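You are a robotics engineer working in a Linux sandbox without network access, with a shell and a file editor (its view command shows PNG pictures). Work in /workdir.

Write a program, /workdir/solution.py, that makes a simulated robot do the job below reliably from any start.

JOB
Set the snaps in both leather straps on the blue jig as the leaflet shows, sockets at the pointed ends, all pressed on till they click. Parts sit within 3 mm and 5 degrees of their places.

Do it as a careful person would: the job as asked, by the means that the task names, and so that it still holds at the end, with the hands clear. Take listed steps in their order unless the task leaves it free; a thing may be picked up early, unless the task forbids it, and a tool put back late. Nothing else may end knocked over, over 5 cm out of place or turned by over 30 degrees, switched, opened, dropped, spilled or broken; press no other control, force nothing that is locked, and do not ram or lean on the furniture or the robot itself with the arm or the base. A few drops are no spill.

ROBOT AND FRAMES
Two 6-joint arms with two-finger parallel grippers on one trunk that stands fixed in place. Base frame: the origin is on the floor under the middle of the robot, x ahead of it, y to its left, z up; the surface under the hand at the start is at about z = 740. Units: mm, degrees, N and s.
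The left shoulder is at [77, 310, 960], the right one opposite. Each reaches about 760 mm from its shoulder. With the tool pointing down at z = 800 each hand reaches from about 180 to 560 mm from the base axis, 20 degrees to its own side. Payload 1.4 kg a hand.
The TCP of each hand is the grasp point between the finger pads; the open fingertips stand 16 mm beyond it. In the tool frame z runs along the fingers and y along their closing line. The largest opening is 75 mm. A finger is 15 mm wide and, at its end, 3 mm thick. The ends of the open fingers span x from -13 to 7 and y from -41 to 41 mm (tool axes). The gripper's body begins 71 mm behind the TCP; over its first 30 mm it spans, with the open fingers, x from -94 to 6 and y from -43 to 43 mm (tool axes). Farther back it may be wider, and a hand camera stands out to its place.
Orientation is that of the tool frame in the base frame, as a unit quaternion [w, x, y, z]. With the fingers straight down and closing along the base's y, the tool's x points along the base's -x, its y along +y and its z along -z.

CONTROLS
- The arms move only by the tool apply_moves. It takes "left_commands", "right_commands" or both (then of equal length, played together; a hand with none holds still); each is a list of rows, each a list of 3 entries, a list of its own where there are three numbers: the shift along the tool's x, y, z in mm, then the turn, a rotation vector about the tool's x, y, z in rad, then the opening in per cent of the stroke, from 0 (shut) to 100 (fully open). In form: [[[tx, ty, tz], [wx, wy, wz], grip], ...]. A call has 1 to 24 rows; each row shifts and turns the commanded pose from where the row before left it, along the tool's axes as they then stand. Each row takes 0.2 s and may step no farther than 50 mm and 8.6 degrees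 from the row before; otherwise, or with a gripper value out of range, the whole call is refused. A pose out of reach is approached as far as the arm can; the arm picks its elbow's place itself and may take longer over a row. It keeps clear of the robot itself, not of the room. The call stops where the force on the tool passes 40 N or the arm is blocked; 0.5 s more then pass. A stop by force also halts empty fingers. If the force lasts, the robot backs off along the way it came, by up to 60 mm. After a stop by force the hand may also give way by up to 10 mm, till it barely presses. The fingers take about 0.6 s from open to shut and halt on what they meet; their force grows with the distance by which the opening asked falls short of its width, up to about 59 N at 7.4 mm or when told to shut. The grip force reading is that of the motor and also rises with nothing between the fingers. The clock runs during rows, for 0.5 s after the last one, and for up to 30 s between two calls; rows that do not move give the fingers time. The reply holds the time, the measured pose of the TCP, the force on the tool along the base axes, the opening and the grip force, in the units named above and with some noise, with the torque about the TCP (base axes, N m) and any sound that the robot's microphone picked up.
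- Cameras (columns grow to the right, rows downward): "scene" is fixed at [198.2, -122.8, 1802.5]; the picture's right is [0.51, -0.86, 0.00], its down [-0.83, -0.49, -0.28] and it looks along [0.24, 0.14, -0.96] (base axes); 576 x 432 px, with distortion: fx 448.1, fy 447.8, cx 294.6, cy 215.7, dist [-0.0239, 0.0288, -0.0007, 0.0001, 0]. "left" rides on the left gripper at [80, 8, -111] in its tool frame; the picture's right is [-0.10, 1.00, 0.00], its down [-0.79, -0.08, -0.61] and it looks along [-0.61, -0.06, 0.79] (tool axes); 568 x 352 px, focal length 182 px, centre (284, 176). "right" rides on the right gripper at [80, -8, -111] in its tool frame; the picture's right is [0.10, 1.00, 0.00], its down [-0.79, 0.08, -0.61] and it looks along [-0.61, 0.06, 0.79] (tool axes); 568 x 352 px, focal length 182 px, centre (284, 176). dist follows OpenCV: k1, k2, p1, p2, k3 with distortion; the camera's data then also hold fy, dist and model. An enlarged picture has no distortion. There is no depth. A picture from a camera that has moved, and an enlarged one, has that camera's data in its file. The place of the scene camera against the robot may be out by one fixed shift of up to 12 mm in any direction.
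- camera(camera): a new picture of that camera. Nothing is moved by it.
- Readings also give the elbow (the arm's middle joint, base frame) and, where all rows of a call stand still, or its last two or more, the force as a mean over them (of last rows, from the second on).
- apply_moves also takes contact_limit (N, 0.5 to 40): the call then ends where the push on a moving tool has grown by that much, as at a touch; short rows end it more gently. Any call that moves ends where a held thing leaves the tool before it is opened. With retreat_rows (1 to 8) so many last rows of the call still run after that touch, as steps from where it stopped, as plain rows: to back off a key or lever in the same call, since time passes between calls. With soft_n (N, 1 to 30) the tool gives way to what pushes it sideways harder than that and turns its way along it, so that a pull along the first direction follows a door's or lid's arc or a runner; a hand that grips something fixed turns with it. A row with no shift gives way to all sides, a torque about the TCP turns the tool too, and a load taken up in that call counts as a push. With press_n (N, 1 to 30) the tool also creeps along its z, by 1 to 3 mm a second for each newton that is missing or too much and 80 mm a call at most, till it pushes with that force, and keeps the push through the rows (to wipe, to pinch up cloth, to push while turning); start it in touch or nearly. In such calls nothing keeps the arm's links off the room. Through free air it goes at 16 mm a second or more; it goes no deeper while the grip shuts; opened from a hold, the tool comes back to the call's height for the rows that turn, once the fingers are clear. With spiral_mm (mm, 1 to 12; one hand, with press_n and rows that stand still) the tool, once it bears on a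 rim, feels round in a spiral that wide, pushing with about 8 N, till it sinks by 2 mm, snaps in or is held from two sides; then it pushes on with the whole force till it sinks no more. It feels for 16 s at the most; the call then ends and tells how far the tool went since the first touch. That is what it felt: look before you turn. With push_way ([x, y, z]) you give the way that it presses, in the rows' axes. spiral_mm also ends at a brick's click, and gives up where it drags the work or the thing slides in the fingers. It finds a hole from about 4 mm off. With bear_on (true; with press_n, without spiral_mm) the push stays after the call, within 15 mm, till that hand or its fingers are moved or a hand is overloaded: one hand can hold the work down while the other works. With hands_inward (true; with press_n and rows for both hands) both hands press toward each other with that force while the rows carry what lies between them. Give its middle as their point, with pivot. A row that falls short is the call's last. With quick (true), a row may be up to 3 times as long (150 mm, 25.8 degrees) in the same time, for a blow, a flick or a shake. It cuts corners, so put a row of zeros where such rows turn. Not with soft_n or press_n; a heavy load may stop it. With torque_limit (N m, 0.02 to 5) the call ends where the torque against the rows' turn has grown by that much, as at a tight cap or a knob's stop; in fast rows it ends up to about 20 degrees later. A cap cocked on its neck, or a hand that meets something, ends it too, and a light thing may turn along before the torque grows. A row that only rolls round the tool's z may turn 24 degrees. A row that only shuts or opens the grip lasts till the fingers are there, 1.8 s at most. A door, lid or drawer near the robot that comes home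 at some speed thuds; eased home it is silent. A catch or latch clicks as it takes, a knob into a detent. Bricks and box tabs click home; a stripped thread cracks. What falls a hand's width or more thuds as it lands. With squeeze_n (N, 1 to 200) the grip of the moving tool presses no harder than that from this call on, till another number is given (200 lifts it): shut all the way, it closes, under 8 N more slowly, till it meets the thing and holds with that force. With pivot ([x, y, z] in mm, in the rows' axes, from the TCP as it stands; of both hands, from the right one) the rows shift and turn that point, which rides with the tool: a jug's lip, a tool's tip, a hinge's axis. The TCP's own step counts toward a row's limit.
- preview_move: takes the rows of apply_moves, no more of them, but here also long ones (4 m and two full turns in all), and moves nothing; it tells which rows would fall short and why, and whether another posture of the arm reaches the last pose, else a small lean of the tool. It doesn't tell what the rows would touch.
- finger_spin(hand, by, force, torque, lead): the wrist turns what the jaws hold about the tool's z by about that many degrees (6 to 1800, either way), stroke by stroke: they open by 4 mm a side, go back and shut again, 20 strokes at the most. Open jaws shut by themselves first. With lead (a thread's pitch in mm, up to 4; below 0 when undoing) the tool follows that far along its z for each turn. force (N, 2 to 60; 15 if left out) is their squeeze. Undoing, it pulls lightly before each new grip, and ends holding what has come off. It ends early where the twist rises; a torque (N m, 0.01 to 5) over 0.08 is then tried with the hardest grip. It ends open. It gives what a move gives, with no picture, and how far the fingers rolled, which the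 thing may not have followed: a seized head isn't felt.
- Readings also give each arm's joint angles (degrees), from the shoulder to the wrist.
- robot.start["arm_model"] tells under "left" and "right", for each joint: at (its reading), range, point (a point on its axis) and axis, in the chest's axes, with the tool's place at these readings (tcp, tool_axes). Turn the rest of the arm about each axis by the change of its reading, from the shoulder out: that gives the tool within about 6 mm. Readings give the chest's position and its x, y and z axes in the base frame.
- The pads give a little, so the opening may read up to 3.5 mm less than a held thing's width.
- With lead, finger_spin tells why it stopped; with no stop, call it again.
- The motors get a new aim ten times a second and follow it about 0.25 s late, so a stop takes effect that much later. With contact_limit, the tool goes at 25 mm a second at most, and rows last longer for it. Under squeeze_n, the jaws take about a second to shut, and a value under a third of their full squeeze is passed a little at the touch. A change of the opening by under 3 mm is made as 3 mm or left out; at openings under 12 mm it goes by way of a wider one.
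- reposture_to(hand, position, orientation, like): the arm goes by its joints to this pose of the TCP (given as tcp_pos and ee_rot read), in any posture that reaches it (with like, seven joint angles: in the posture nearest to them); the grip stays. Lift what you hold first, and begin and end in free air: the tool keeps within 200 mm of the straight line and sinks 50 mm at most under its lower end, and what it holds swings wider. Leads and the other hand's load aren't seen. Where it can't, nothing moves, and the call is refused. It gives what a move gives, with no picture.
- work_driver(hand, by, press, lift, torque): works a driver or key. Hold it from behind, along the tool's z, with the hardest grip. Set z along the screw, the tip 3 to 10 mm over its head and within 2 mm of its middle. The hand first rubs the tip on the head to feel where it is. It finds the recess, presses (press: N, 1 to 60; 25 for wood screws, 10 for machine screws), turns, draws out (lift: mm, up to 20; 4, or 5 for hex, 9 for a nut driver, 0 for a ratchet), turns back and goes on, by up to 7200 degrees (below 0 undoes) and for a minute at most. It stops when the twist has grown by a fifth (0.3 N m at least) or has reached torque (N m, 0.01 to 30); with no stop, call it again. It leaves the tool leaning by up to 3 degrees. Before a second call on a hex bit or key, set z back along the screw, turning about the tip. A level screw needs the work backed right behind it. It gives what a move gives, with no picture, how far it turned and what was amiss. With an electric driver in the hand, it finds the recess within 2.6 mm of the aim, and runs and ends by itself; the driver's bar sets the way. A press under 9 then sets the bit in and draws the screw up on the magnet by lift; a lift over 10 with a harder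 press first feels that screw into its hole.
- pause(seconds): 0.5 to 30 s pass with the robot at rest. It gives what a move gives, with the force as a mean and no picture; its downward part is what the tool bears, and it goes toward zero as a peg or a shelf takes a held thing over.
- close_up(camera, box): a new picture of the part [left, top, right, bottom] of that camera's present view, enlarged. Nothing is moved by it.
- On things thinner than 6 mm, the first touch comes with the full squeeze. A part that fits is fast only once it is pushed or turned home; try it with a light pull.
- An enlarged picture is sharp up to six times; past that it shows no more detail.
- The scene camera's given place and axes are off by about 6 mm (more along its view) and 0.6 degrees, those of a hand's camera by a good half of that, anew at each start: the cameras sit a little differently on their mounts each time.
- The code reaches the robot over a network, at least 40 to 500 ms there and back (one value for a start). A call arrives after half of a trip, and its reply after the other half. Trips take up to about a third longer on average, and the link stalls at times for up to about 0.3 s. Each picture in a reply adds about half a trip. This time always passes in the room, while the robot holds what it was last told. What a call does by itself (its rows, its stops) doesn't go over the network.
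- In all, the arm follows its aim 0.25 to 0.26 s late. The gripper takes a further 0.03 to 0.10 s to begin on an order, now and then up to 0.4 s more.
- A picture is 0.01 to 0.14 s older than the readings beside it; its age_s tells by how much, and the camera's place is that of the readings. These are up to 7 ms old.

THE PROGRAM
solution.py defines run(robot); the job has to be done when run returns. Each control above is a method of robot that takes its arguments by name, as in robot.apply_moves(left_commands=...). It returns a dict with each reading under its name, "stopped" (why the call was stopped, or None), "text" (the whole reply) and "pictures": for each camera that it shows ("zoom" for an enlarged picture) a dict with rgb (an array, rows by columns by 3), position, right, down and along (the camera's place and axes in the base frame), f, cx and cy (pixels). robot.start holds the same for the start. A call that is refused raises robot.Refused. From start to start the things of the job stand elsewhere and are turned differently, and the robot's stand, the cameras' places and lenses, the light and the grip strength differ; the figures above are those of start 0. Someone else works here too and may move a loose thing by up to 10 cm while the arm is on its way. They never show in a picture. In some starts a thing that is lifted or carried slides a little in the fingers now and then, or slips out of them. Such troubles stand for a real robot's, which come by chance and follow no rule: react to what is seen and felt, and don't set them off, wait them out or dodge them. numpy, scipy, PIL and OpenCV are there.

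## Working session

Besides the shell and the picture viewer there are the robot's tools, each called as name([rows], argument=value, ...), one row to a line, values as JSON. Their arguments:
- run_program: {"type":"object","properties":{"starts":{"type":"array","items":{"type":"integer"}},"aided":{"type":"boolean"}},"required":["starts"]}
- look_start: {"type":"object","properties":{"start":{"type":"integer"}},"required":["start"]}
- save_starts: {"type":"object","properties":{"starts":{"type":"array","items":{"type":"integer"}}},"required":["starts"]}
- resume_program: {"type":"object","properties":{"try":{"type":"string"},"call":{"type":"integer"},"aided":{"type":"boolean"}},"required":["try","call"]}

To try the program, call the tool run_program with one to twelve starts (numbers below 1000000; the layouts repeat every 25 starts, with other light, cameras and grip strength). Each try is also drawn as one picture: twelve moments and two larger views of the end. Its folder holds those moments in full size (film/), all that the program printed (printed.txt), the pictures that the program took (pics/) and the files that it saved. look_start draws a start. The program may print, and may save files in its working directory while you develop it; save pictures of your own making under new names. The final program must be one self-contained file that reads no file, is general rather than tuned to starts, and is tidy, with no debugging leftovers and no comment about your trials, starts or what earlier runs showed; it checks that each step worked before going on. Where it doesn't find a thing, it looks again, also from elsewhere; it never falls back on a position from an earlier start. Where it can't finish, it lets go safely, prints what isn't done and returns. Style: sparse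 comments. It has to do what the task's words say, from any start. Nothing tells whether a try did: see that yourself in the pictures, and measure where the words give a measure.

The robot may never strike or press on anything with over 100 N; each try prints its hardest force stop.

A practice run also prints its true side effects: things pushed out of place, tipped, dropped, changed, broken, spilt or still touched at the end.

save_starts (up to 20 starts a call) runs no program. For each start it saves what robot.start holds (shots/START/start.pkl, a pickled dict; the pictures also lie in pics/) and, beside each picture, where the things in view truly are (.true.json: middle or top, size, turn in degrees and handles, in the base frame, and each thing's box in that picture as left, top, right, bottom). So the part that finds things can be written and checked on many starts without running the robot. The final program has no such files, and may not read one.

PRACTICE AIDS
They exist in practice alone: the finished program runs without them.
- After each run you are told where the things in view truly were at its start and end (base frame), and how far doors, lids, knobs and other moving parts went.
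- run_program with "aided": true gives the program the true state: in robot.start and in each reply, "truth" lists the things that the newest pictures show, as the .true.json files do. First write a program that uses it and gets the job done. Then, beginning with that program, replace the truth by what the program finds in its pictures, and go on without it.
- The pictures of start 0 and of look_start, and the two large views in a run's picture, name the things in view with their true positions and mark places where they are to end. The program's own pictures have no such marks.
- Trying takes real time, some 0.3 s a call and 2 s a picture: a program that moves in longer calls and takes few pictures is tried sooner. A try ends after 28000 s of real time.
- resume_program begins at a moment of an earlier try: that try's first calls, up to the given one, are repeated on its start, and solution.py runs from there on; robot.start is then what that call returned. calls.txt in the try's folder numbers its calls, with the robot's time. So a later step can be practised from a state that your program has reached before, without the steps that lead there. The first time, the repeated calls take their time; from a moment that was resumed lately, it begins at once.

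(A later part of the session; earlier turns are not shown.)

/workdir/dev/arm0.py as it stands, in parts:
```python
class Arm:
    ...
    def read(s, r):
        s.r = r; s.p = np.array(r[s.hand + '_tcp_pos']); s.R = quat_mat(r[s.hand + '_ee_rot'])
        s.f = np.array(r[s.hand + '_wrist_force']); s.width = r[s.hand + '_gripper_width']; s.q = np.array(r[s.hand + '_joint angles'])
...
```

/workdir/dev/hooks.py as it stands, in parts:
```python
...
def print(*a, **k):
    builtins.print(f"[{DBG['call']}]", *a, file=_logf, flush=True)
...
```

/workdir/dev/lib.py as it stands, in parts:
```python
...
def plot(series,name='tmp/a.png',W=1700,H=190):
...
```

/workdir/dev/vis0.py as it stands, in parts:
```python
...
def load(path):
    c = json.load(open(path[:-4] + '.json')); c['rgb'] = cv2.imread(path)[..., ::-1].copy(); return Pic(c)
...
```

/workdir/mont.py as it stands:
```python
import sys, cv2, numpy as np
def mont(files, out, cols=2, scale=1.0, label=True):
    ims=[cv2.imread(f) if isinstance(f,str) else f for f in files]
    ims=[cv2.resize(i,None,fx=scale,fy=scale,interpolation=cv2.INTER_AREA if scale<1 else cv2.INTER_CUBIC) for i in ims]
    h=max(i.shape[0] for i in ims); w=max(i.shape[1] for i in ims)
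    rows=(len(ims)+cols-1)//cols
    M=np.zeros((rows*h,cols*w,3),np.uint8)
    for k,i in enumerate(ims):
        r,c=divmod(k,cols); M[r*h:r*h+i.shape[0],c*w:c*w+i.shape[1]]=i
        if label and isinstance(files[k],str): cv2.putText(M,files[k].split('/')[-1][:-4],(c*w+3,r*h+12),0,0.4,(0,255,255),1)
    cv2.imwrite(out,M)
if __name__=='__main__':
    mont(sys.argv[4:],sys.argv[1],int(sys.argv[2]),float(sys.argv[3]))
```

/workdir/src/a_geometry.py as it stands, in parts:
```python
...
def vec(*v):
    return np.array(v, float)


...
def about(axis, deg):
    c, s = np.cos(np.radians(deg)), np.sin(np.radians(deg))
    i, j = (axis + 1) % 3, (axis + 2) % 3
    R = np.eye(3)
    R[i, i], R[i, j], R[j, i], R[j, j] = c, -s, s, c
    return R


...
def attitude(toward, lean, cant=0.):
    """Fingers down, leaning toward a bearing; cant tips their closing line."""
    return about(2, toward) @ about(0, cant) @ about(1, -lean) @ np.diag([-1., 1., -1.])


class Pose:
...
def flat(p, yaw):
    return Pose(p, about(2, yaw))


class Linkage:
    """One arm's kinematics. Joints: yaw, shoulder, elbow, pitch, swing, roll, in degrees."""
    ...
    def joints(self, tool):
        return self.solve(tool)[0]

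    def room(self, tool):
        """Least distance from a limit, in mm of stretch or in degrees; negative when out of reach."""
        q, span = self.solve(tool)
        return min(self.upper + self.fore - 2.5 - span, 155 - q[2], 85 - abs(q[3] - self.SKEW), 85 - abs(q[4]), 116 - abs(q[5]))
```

View /workdir/tmp/a.png

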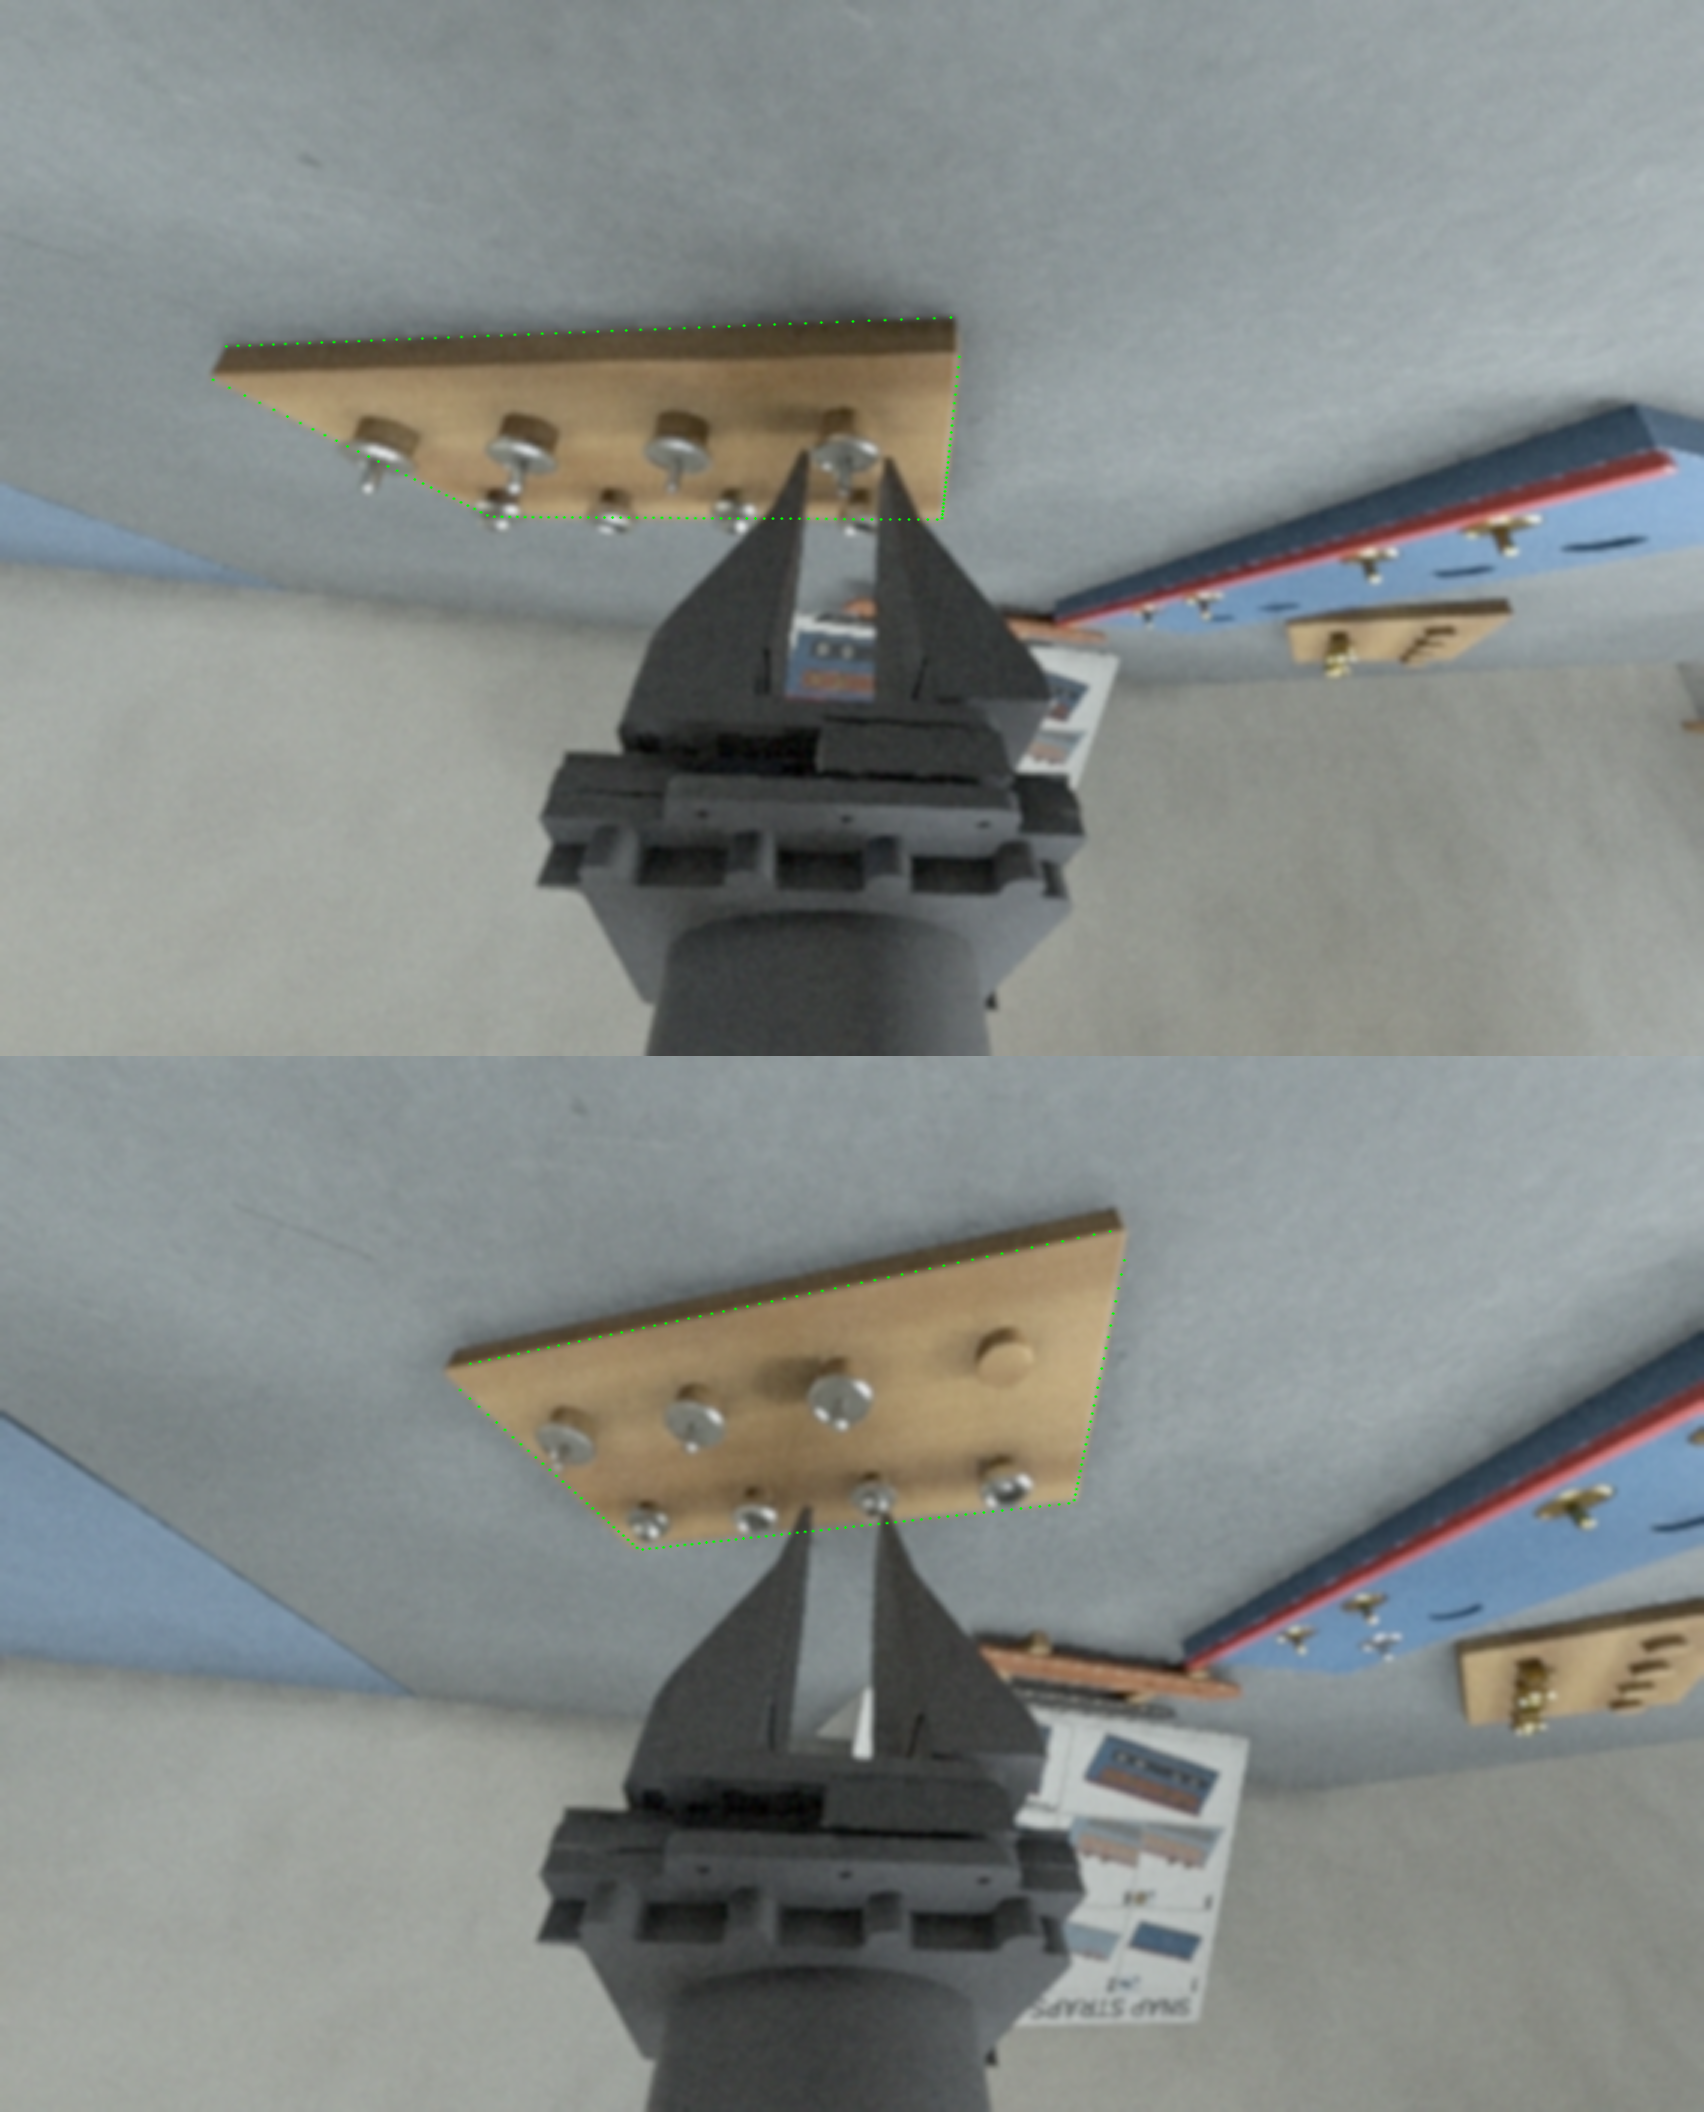

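View /workdir/tmp/b.png

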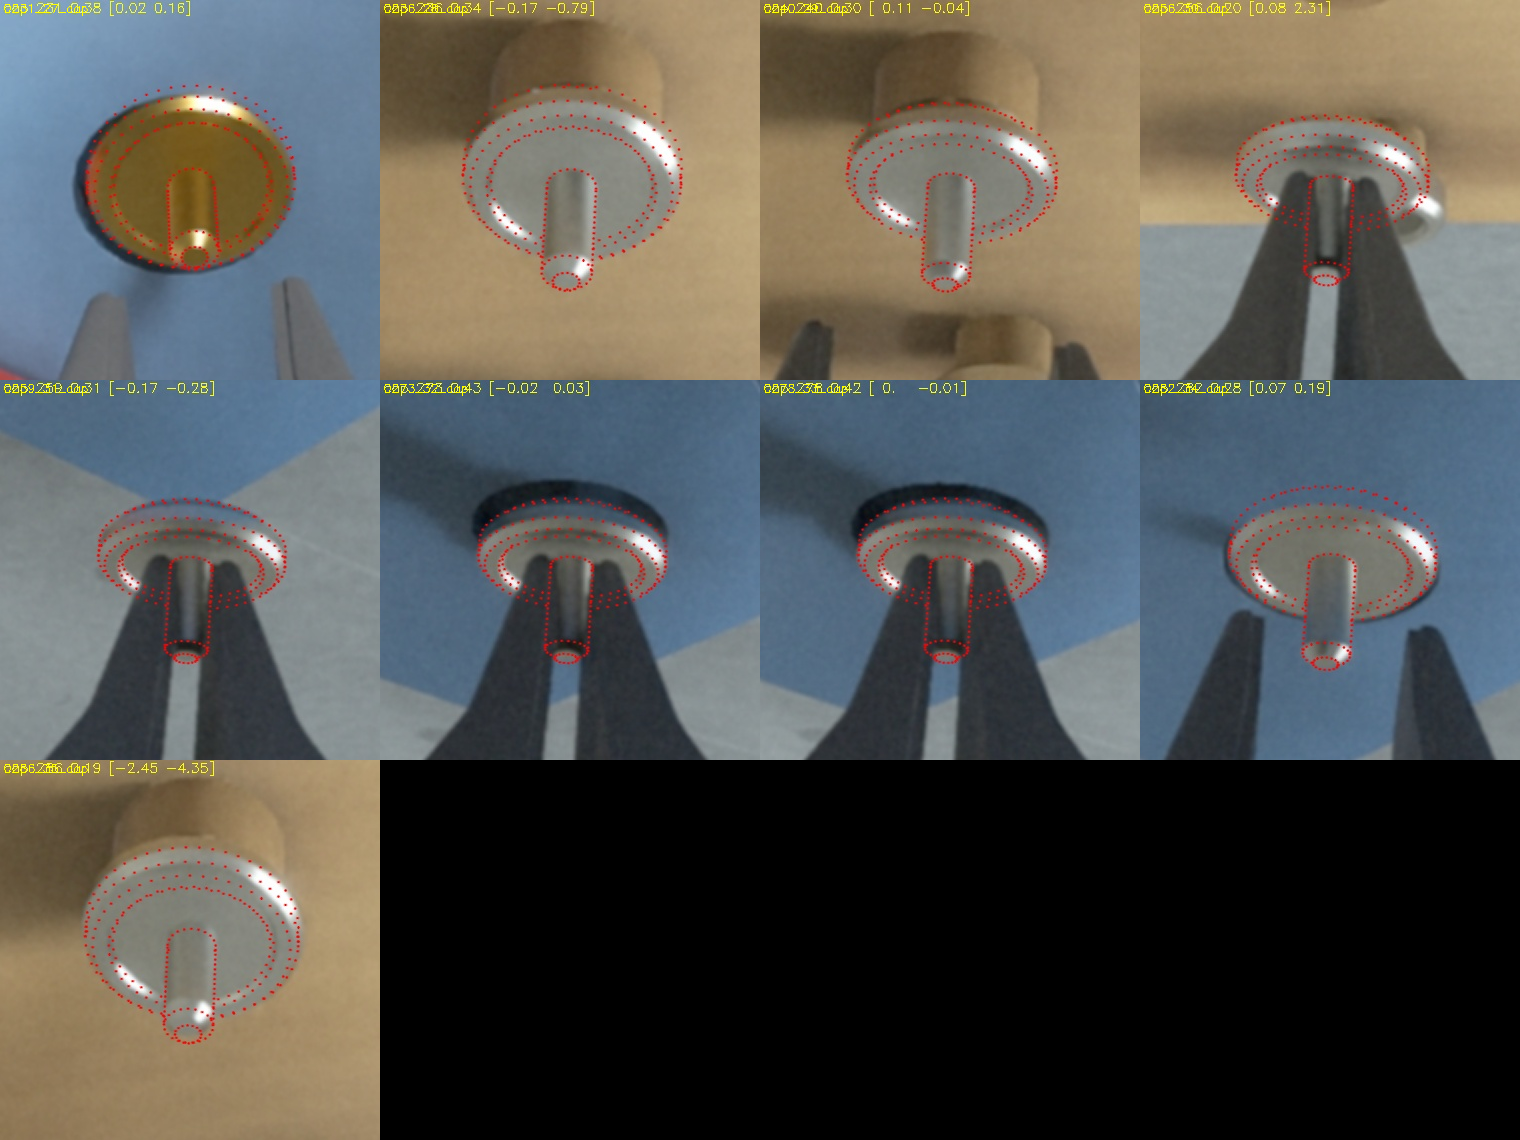

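```bash
cd /workdir && python3 - <<'E'
import json
t=json.load(open('shots/1/pics/000_scene.true.json'))
print(type(t), (list(t.keys()) if isinstance(t,dict) else len(t)))
x=t if isinstance(t,list) else t[list(t.keys())[0]]
for e in x:
    if 'cap' not in e['name'] and 'socket' not in e['name'] and 'stud' not in e['name']: print(e)
E
cat > tmp/r2.py <<'E'
exec(open('dev/lib.py').read())
S=pickle.load(open('shots/0/start.pkl','rb'))
L=Linkage(S['arm_model']['left'],vec(*S['chest position']))
print(L.base,L.offset,L.upper,L.fore,L.link,L.wrist)
print(S['arm_model']['left']['range'])
E
python3 tmp/r2.py
```

```text
<class 'dict'> ['time_s', 'things']
[ 60.  300.  960.1] 20.01924074484344 264.0126890889906 252.16671072923168 73.93957701265305 [ -44.07    0.02 -166.39]
[[-148.0, 173.0], [-88.0, 118.0], [0.0, 0.0], [2.0, 175.0], [-88.0, 88.0], [2.0, 178.0], [-118.0, 118.0]]Traceback (most recent call last):
  File "<stdin>", line 5, in <module>
TypeError: 'float' object is not iterable
```

```bash
cd /workdir && python3 - <<'E'
import json
t=json.load(open('shots/1/pics/000_scene.true.json'))['things']
print(type(t))
for e in (t if isinstance(t,list) else t.items()):
    s=str(e)
    if ' cap' not in s and 'socket' not in s and 'stud' not in s: print(s[:400])
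E
cat tmp/r1.py | head -40
```

```text
<class 'list'>
{'name': 'snap jig', 'centre': [561.0, 0.0, 751.0], 'size': [270.0, 118.0, 22.0], 'yaw': -90.0, 'tilt': 0, 'foot_top_z': [740.0, 762.0], 'box': [236, 154, 349, 282]}
{'name': 'brown leather strap', 'centre': [676.0, -65.0, 756.0], 'size': [234.0, 32.0, 4.0], 'yaw': -81.0, 'tilt': 0, 'foot_top_z': [754.0, 757.0], 'box': [234, 129, 281, 215]}
{'name': 'black leather strap', 'centre': [740.0, -55.0, 756.0], 'size': [234.0, 32.0, 4.0], 'yaw': -81.0, 'tilt': 0, 'foot_top_z': [754.0, 757.0], 'box': [204, 123, 253, 208]}
import sys; sys.path.insert(0,'/workdir/dev')
from vis0 import *
s=pickle.load(open('shots/0/start.pkl','rb'))
K={h:Kin(s['arm_model'][h],np.array(s['chest position'])) for h in ('left','right')}
k=K['left']; print(k.base,k.off,k.l1,k.l2,k.l3,k.w)
def ok(k,g,R):
    q=k.posture(g-R@[0,0,14],R); return q['span']<511 and abs(q['roll'])<114 and abs(q['swing'])<84 and abs(q['pitch'])<85
def best(c,yaw,offs,skews=(0,15,30,45),z=756):
    out=[]
    for sk in skews:
        found=None
        for cant in range(0,50,3):
            for h in K:
                for o in offs:
                    g=np.array([*c[:2],z])+rz(yaw)@[o,0,0]
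                    for lean in (0,10,-10,20,-20,30,-30,40):
                        for az in (yaw+sk,yaw-sk,yaw+180+sk,yaw+180-sk):
                            for cc in (cant,-cant):
                                if not found and ok(K[h],g,attitude(az,lean,cc)): found=(cant,h[0],o,lean)
                if found: break
            if found: break
        out.append(found)
    return out
for i in (0,1,2,3,4,6,10):
    T=json.load(open(f'shots/{i}/pics/000_scene.true.json'))['things']
    for t in T:
        if 'strap' in t['name']: print(i,t['name'][:5],t['centre'][:2],best(t['centre'],t['yaw'],(-90,100)))
print('place')
for i in range(12):
    T=json.load(open(f'shots/{i}/pics/000_scene.true.json'))['things']
    t=[t for t in T if 'jig' in t['name']]
    if not t: continue
    t=t[0]
    for y in (24,-30):
        c=np.array(t['centre'])+rz(t['yaw'])@[0,y,0]
        print(i,t['yaw'],c[:2],best(c,t['yaw'],(0,),(0,),760),best(c,t['yaw'],(-64,64),(0,),760))
```

View /workdir/shots/1/pics/000_scene.png

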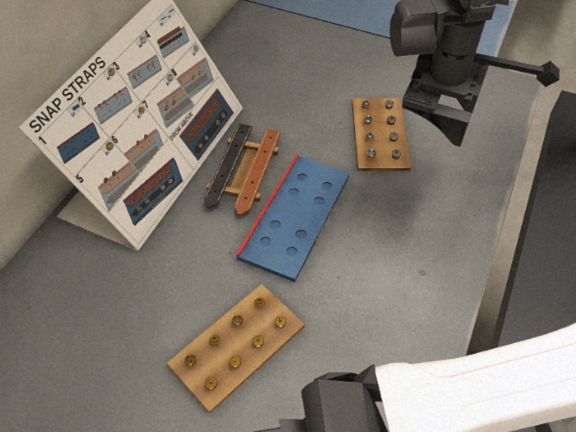

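```bash
cd /workdir && cat > tmp/r2.py <<'E'
exec(open('dev/lib.py').read())
S=pickle.load(open('shots/0/start.pkl','rb'))
LK={h[0]:Linkage(S['arm_model'][h],vec(*S['chest position'])) for h in ('left','right')}
def truth(i):
    out={}
    for c in ('scene','left','right'):
        for t in json.load(open(f'shots/{i}/pics/000_{c}.true.json'))['things']: out[t['name']]=t
    return out
def tool(g,R): return Pose(g-R@[0,0,14],R)
if __name__=='__main__':
  for i in range(20):
    T=truth(i); line=f'{i:2d} '
    for col in ('brown','black'):
        t=T.get(col+' leather strap')
        if not t: line+=' ?'; continue
        P=flat(t['centre'],t['yaw'])*Pose((9,0,0)); line+=f"| {col} {t['centre'][0]:.0f},{t['centre'][1]:.0f} "
        best=(-999,)
        for h,L in LK.items():
            for o in (-95,95):
                for lean in range(-40,51,10):
                    for az in (0,180):
                        for c in (-15,15):
                          for sk in (-10,10):
                            r=L.room(tool(P([o,0,0]),attitude(P.yaw+az+sk,lean,c)))
                            best=max(best,(round(r),h,o,lean))
        line+=f'edge {best} '
        best=(-999,); b0=(-999,)
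        for h,L in LK.items():
            for o in (-95,0,95):
                for sk in (-30,-15,0,15,30):
                  for roll in (90,-90):
                    R=attitude(P.yaw+90+sk,55)@about(2,roll)
                    r=L.room(tool(P([o,-6,0]),R))
                    best=max(best,(round(r),h,o,sk))
                    if o==0: b0=max(b0,(round(r),h,sk))
        line+=f'face {best} mid {b0}'
    print(line)
  for i in range(20):
    t=truth(i).get('snap jig')
    if not t: continue
    J=flat((*t['centre'][:2],757),t['yaw']); line=f"{i:2d} {t['centre'][:2]} {t['yaw']} "
    for y in (24,-30):
        for offs in ((0,),(-64,64)):
            res=[]
            for h,L in LK.items():
                for o in offs:
                    for az in (0,180):
                        for lean in range(-40,51,5):
                            r=L.room(tool(J([o,y,8]),attitude(J.yaw+az,lean,0)))
                            res.append((r>4,-abs(lean-5) if r>4 else r,h,o,lean,round(r)))
            line+=f'{max(res)[2:]} '
        line+='| '
    print(line)
E
python3 tmp/r2.py
```

```text
 0 | brown 633,13 edge (59, 'l', -95, 40) face (52, 'r', 95, -15) mid (45, 'r', 0)| black 697,21 edge (14, 'l', -95, 50) face (44, 'l', -95, 0) mid (30, 'l', -30)
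 1 | brown 676,-65 edge (23, 'l', -95, 50) face (47, 'r', 95, 30) mid (43, 'r', 30)| black 740,-55 edge (-32, 'l', -95, -40) face (29, 'r', 95, 0) mid (25, 'r', 15)
 2 | brown 605,11 edge (54, 'r', 95, 40) face (52, 'r', 0, 0) mid (52, 'r', 0)| black 669,11 edge (14, 'r', 95, 50) face (44, 'r', 95, 0) mid (37, 'r', 15)
 3 | brown 626,4 edge (46, 'r', 95, 40) face (51, 'r', 0, 0) mid (51, 'r', 0)| black 690,4 edge (-6, 'r', 95, 50) face (43, 'l', -95, 0) mid (33, 'r', 15)
 4 | brown 622,92 edge (52, 'r', 95, 50) face (51, 'r', 95, 0) mid (48, 'l', 15)| black 686,88 edge (-5, 'r', 95, -40) face (47, 'l', -95, 15) mid (41, 'l', 0)
 5 | brown 619,13 edge (58, 'r', 95, 40) face (50, 'r', 95, 0) mid (48, 'l', 0)| black 683,9 edge (17, 'r', 95, 50) face (47, 'r', 95, 0) mid (35, 'l', -30)
 6 | brown 682,-64 edge (2, 'l', -95, 50) face (47, 'r', 95, -15) mid (41, 'r', 0)| black 746,-60 edge (-59, 'l', -95, 50) face (27, 'r', 95, 15) mid (19, 'r', 15)
 7 | brown 627,23 edge (55, 'r', 95, 40) face (52, 'l', -95, 15) mid (47, 'l', 0)| black 690,19 edge (8, 'r', 95, 50) face (43, 'r', 95, 0) mid (35, 'l', -30)
 8 | brown 626,4 edge (46, 'r', 95, 40) face (51, 'r', 0, 0) mid (51, 'r', 0)| black 690,4 edge (-6, 'r', 95, 50) face (43, 'l', -95, 0) mid (33, 'r', 15)
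 9 | brown 625,78 edge (53, 'r', 95, 50) face (50, 'r', 95, 0) mid (49, 'l', 15)| black 689,73 edge (2, 'r', 95, 50) face (46, 'l', -95, 15) mid (41, 'l', 0)
10 | brown 626,-96 edge (43, 'r', 95, 30) face (51, 'r', -95, 0) mid (48, 'r', -15)| black 690,-96 edge (-7, 'r', 95, 50) face (48, 'r', 95, -15) mid (42, 'r', 0)
11 | brown 612,-13 edge (58, 'l', -95, 40) face (50, 'r', 95, -15) mid (49, 'r', 0)| black 676,-11 edge (12, 'l', -95, 50) face (46, 'l', -95, 0) mid (34, 'r', 30)
12 | brown 597,-178 edge (60, 'r', -95, 40) face (52, 'r', -95, 0) mid (46, 'r', 0)| black 661,-187 edge (40, 'r', 95, 40) face (50, 'r', -95, 0) mid (49, 'r', -15)
13 | brown 613,-45 edge (50, 'l', -95, 50) face (52, 'r', 95, -15) mid (47, 'r', 0)| black 677,-43 edge (5, 'l', -95, 50) face (51, 'r', 95, -15) mid (44, 'r', 0)
14 | brown 629,68 edge (50, 'r', 95, 50) face (52, 'l', -95, 15) mid (46, 'l', 15)| black 693,67 edge (-11, 'r', 95, 50) face (43, 'l', -95, 15) mid (37, 'l', -30)
15 | brown 605,-117 edge (51, 'r', -95, 50) face (52, 'r', 95, -15) mid (46, 'r', 0)| black 669,-120 edge (25, 'r', 95, 50) face (50, 'r', 95, -15) mid (44, 'r', 0)
16 | brown 676,4 edge (8, 'r', 95, 50) face (43, 'r', 95, 0) mid (37, 'r', 15)| black 740,4 edge (-56, 'r', 95, 50) face (30, 'r', 95, 15) mid (7, 'r', 15)
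17 | brown 619,54 edge (65, 'r', 95, 40) face (52, 'l', 0, 15) mid (52, 'l', 15)| black 682,43 edge (33, 'r', 95, 50) face (44, 'l', -95, 15) mid (41, 'l', -30)
18 | brown 630,-52 edge (57, 'l', -95, 50) face (51, 'r', 95, 30) mid (51, 'r', -15)| black 693,-40 edge (19, 'l', -95, 50) face (43, 'l', -95, -15) mid (37, 'r', 0)
19 | brown 679,-117 edge (6, 'r', 95, 50) face (48, 'r', 95, -15) mid (42, 'r', 0)| black 743,-119 edge (-58, 'r', 95, 50) face (34, 'r', 95, 15) mid (29, 'r', 15)
 0 [451.0, 12.0] 4.0 ('l', 0, 5, 30) ('r', -64, 5, 31) | ('r', 0, 5, 26) ('r', -64, 5, 39) | 
 1 [561.0, 0.0] -90.0 ('r', 0, -40, 4) ('r', 64, -30, 6) | ('r', 0, 25, 7) ('r', 64, 15, 13) | 
 2 [419.0, 74.0] -172.0 ('r', 0, 5, 8) ('r', 64, 5, 34) | ('l', 0, 5, 43) ('r', 64, 5, 24) | 
 3 [439.0, 5.0] -17.0 ('r', 0, 5, 11) ('r', -64, 5, 29) | ('r', 0, 5, 32) ('r', 64, 5, 13) | 
 4 [425.0, 28.0] 11.0 ('r', 0, 5, 8) ('r', -64, 5, 34) | ('r', 0, 5, 28) ('r', -64, 5, 40) | 
 5 [511.0, -50.0] -90.0 ('r', 0, -5, 4) ('r', 64, 5, 11) | ('r', 0, 5, 25) ('r', 64, 5, 32) | 
 6 [489.0, -41.0] -5.0 ('r', 0, 10, 15) ('r', -64, 5, 31) | ('r', 0, 5, 26) ('r', -64, 5, 38) | 
 7 [511.0, 50.0] -90.0 ('l', 0, -5, 4) ('l', -64, 5, 11) | ('l', 0, 5, 25) ('r', 64, 5, 8) | 
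 8 [446.0, -71.0] -6.0 ('r', 0, 5, 32) ('r', -64, 5, 41) | ('r', 0, 5, 38) ('r', 64, 5, 25) | 
 9 [511.0, 50.0] -90.0 ('l', 0, -5, 4) ('l', -64, 5, 11) | ('l', 0, 5, 25) ('r', 64, 5, 8) | 
10 [448.0, -85.0] 179.0 ('r', 0, 5, 38) ('r', 64, 5, 48) | ('r', 0, 5, 33) ('r', 64, 5, 43) | 
11 [477.0, -14.0] 104.0 ('r', 0, 5, 27) ('r', 64, 5, 9) | ('r', 0, 0, 9) ('r', -64, 5, 16) | 
12 [481.0, -153.0] 87.0 ('r', 0, 5, 39) ('r', 64, 5, 34) | ('r', 0, 5, 29) ('r', 64, 5, 19) | 
13 [437.0, -40.0] -128.0 ('r', 0, 5, 31) ('r', 64, 5, 43) | ('r', 0, 5, 35) ('r', 64, 5, 46) | 
14 [424.0, 2.0] 178.0 ('r', 0, 5, 33) ('r', 64, 5, 42) | ('r', 0, 5, 21) ('r', 64, 5, 35) | 
15 [422.0, 26.0] -177.0 ('r', 0, 5, 29) ('r', 64, 5, 40) | ('r', 0, 5, 7) ('r', 64, 5, 32) | 
16 [499.0, -37.0] 7.0 ('r', 0, 10, 9) ('r', -64, 5, 31) | ('r', 0, 5, 9) ('r', -64, 5, 37) | 
17 [416.0, 37.0] 21.0 ('r', 0, 5, 10) ('r', -64, 5, 36) | ('r', 0, 5, 27) ('r', -64, 5, 41) | 
18 [511.0, -50.0] -90.0 ('r', 0, -5, 4) ('r', 64, 5, 11) | ('r', 0, 5, 25) ('r', 64, 5, 32) | 
19 [484.0, -131.0] 47.0 ('r', 0, 5, 35) ('r', -64, 5, 46) | ('r', 0, 5, 30) ('r', -64, 5, 41) | 
```

```bash
cd /workdir && ls runs/009_start0/pics runs/009_start1/pics runs/008_start0/pics | grep png | tr '\n' ' '
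```

```text
000_left.png 000_right.png 000_scene.png 000_left.png 000_right.png 000_scene.png 000_left.png 000_right.png 000_scene.png 
```

```bash
cd /workdir && for r in runs/00[3-6]* runs/010_start2; do echo $r $(ls $r/pics | grep png | tr '\n' ' '); done; cat mont.py
```

```text
runs/003_start0 000_left.png 000_right.png 000_scene.png 032_left.png 033_zoom.png 036_zoom.png 041_right.png 042_zoom.png
runs/004_start0 000_left.png 000_right.png 000_scene.png 003_left.png 004_zoom.png 005_left.png 007_zoom.png 008_left.png 009_zoom.png 010_left.png 011_zoom.png 018_right.png 019_zoom.png 020_right.png 021_zoom.png 023_right.png 024_zoom.png 028_right.png 029_zoom.png 034_right.png 035_zoom.png 036_right.png 037_zoom.png 041_right.png 042_zoom.png 043_right.png 044_zoom.png
runs/005_start0 000_left.png 000_right.png 000_scene.png 005_left.png
runs/005_start3 000_left.png 000_right.png 000_scene.png 005_left.png
runs/006_start0 000_left.png 000_right.png 000_scene.png 005_left.png 006_zoom.png 008_left.png 009_zoom.png 012_left.png 013_zoom.png 015_left.png 016_zoom.png 019_left.png 020_zoom.png 022_left.png 023_zoom.png 026_left.png 027_zoom.png 029_left.png 030_zoom.png 033_left.png 034_zoom.png 037_left.png 038_zoom.png 040_left.png 041_zoom.png 045_zoom.png 047_zoom.png 050_zoom.png 052_zoom.png 054_zoom.png 057_zoom.png 059_zoom.png 061_zoom.png 064_zoom.png 067_zoom.png 070_zoom.png 072_zoom.png 074_zoom.png 077_zoom.png 079_zoom.png 081_zoom.png 084_zoom.png 086_zoom.png 091_right.png 092_zoom.png 095_right.png 096_zoom.png 099_right.png 100_zoom.png 102_right.png 103_zoom.png 105_right.png 106_zoom.png 109_right.png 110_zoom.png 112_right.png 113_zoom.png 116_right.png 117_zoom.png 119_right.png 120_zoom.png 124_zoom.png 126_zoom.png 128_zoom.png 130_zoom.png 133_zoom.png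 135_zoom.png 137_zoom.png 139_zoom.png 142_zoom.png 145_zoom.png 147_zoom.png 150_zoom.png 152_zoom.png 154_zoom.png 156_zoom.png 159_zoom.png 161_zoom.png 163_zoom.png
runs/006_start3 000_left.png 000_right.png 000_scene.png 005_left.png 006_zoom.png 008_left.png 009_zoom.png 012_left.png 013_zoom.png 015_left.png 016_zoom.png 019_left.png 020_zoom.png 022_left.png 023_zoom.png 026_left.png 027_zoom.png 029_left.png 030_zoom.png 033_left.png 034_zoom.png 036_left.png 037_zoom.png 039_left.png 040_zoom.png 044_zoom.png 046_zoom.png 049_zoom.png 051_zoom.png 053_zoom.png 056_zoom.png 058_zoom.png 060_zoom.png 063_zoom.png 067_zoom.png 069_zoom.png 071_zoom.png 073_zoom.png 076_zoom.png 078_zoom.png 080_zoom.png 083_zoom.png 085_zoom.png 090_right.png 091_zoom.png 094_right.png 095_zoom.png 097_right.png 098_zoom.png 101_right.png 102_zoom.png 104_right.png 105_zoom.png 108_right.png 109_zoom.png 111_right.png 112_zoom.png 115_right.png 116_zoom.png 118_right.png 119_zoom.png 121_right.png 123_zoom.png 125_right.png 126_zoom.png 129_zoom.png 132_zoom.png 134_zoom.png 136_zoom.png 138_zoom.png 141_zoom.png 143_zoom.png 145_zoom.png 147_zoom.png 151_zoom.png 153_zoom.png 155_zoom.png 157_zoom.png 160_zoom.png 162_zoom.png 164_zoom.png 166_zoom.png 168_zoom.png
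runs/010_start2 000_left.png 000_right.png 000_scene.png 002_left.png 004_right.png 010_left.png 012_zoom.png 014_left.png 015_zoom.png 017_left.png 018_zoom.png 022_left.png 023_zoom.png 025_left.png 026_zoom.png 028_left.png 029_zoom.png 033_left.png 034_zoom.png 036_left.png 037_zoom.png 041_left.png 042_zoom.png 047_right.png 048_zoom.png 050_right.png 051_zoom.png 053_right.png 054_zoom.png 058_right.png 059_zoom.png 061_right.png 062_zoom.png 065_right.png 066_zoom.png 069_right.png 070_zoom.png 073_right.png 074_zoom.png 077_right.png 078_zoom.png
import sys, cv2, numpy as np
def mont(files, out, cols=2, scale=1.0, label=True):
    ims=[cv2.imread(f) if isinstance(f,str) else f for f in files]
    ims=[cv2.resize(i,None,fx=scale,fy=scale,interpolation=cv2.INTER_AREA if scale<1 else cv2.INTER_CUBIC) for i in ims]
    h=max(i.shape[0] for i in ims); w=max(i.shape[1] for i in ims)
    rows=(len(ims)+cols-1)//cols
    M=np.zeros((rows*h,cols*w,3),np.uint8)
    for k,i in enumerate(ims):
        r,c=divmod(k,cols); M[r*h:r*h+i.shape[0],c*w:c*w+i.shape[1]]=i
        if label and isinstance(files[k],str): cv2.putText(M,files[k].split('/')[-1][:-4],(c*w+3,r*h+12),0,0.4,(0,255,255),1)
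    cv2.imwrite(out,M)
if __name__=='__main__':
    mont(sys.argv[4:],sys.argv[1],int(sys.argv[2]),float(sys.argv[3]))
```

```bash
cd /workdir && python3 mont.py tmp/a.png 3 1 runs/004_start0/pics/0{28,29,34,35,36,37,41,42,44}_*.png; ls runs/011_start2/film | head -20
```

```text
00_0s.png
01_17s.png
02_33s.png
03_49s.png
04_66s.png
05_82s.png
06_98s.png
07_118s.png
08_139s.png
09_164s.png
10_193s.png
11_217s.png
```

View /workdir/tmp/a.png

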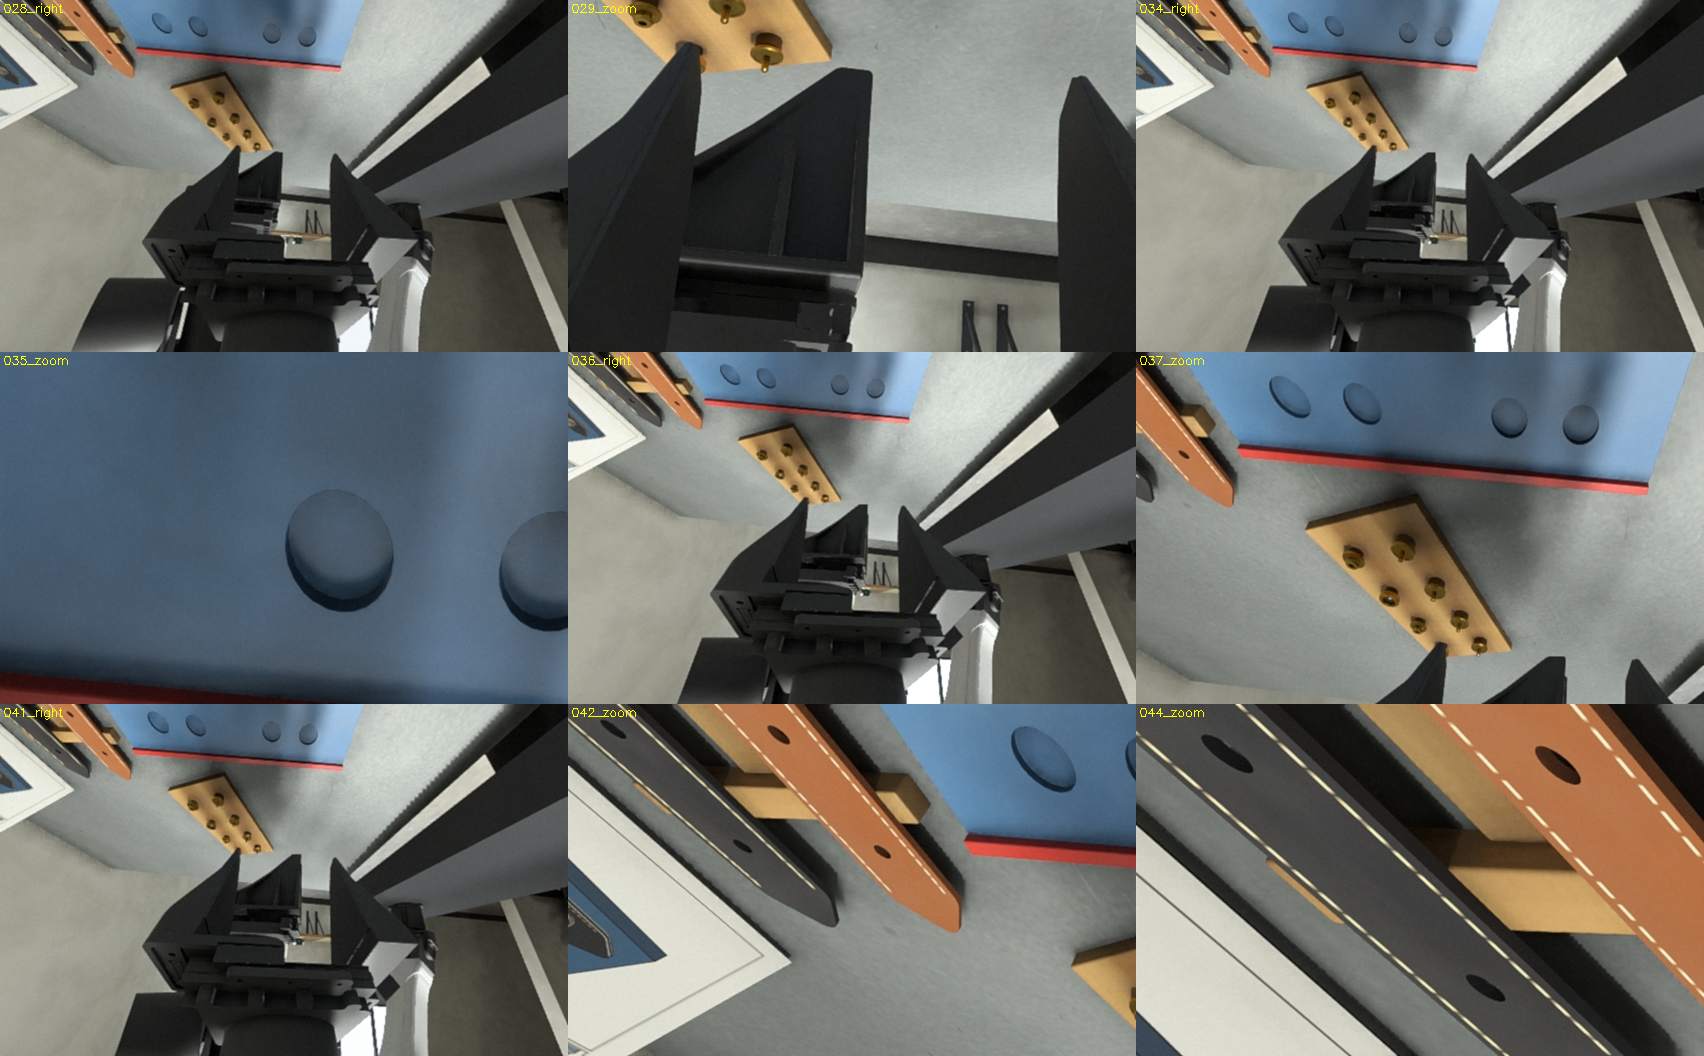

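View /workdir/runs/011_start2/film.png

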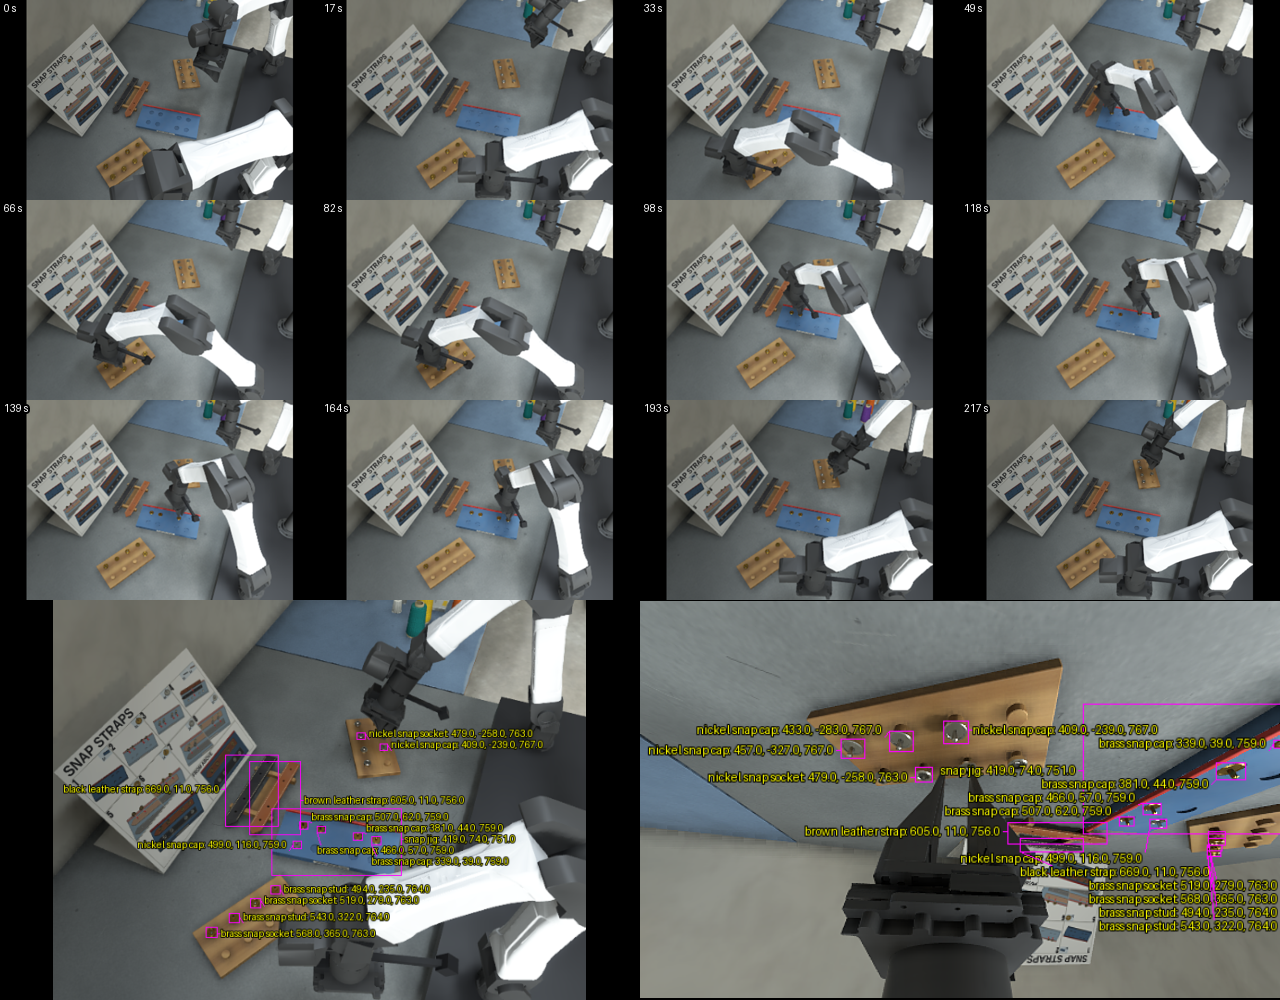

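```bash
cd /workdir && cat > tmp/m1.py <<'E'
exec(open('dev/lib.py').read())
run=sys.argv[1]; h=sys.argv[2]
D=pickle.load(open(run+'/log.pkl','rb')); L=Linkage(D['extra'][h],vec(0,0,960.1))
M=[m for m in D['moves'] if m['hand']==h]
q=np.array([L.joints(Pose(*m['read'])) for m in M]); a=np.array([L.joints(Pose(*m['aim'])) for m in M]); c=np.array([m['call'] for m in M])
dq=np.diff(q,axis=0,prepend=q[:1]); e=a-q; S=[]
for j in range(6):
    up=dq[:,j]>.04; dn=dq[:,j]<-.04; st=~up&~dn; n=np.arange(len(c))
    S.append((f'joint {j}: blue up, red down, green still',[(n[k],np.clip(e[k,j],-3,3),1) for k in (up,dn,st)]))
plot(S,H=230)
E
python3 tmp/m1.py runs/011_start2 left
```

```text
(no output)
```

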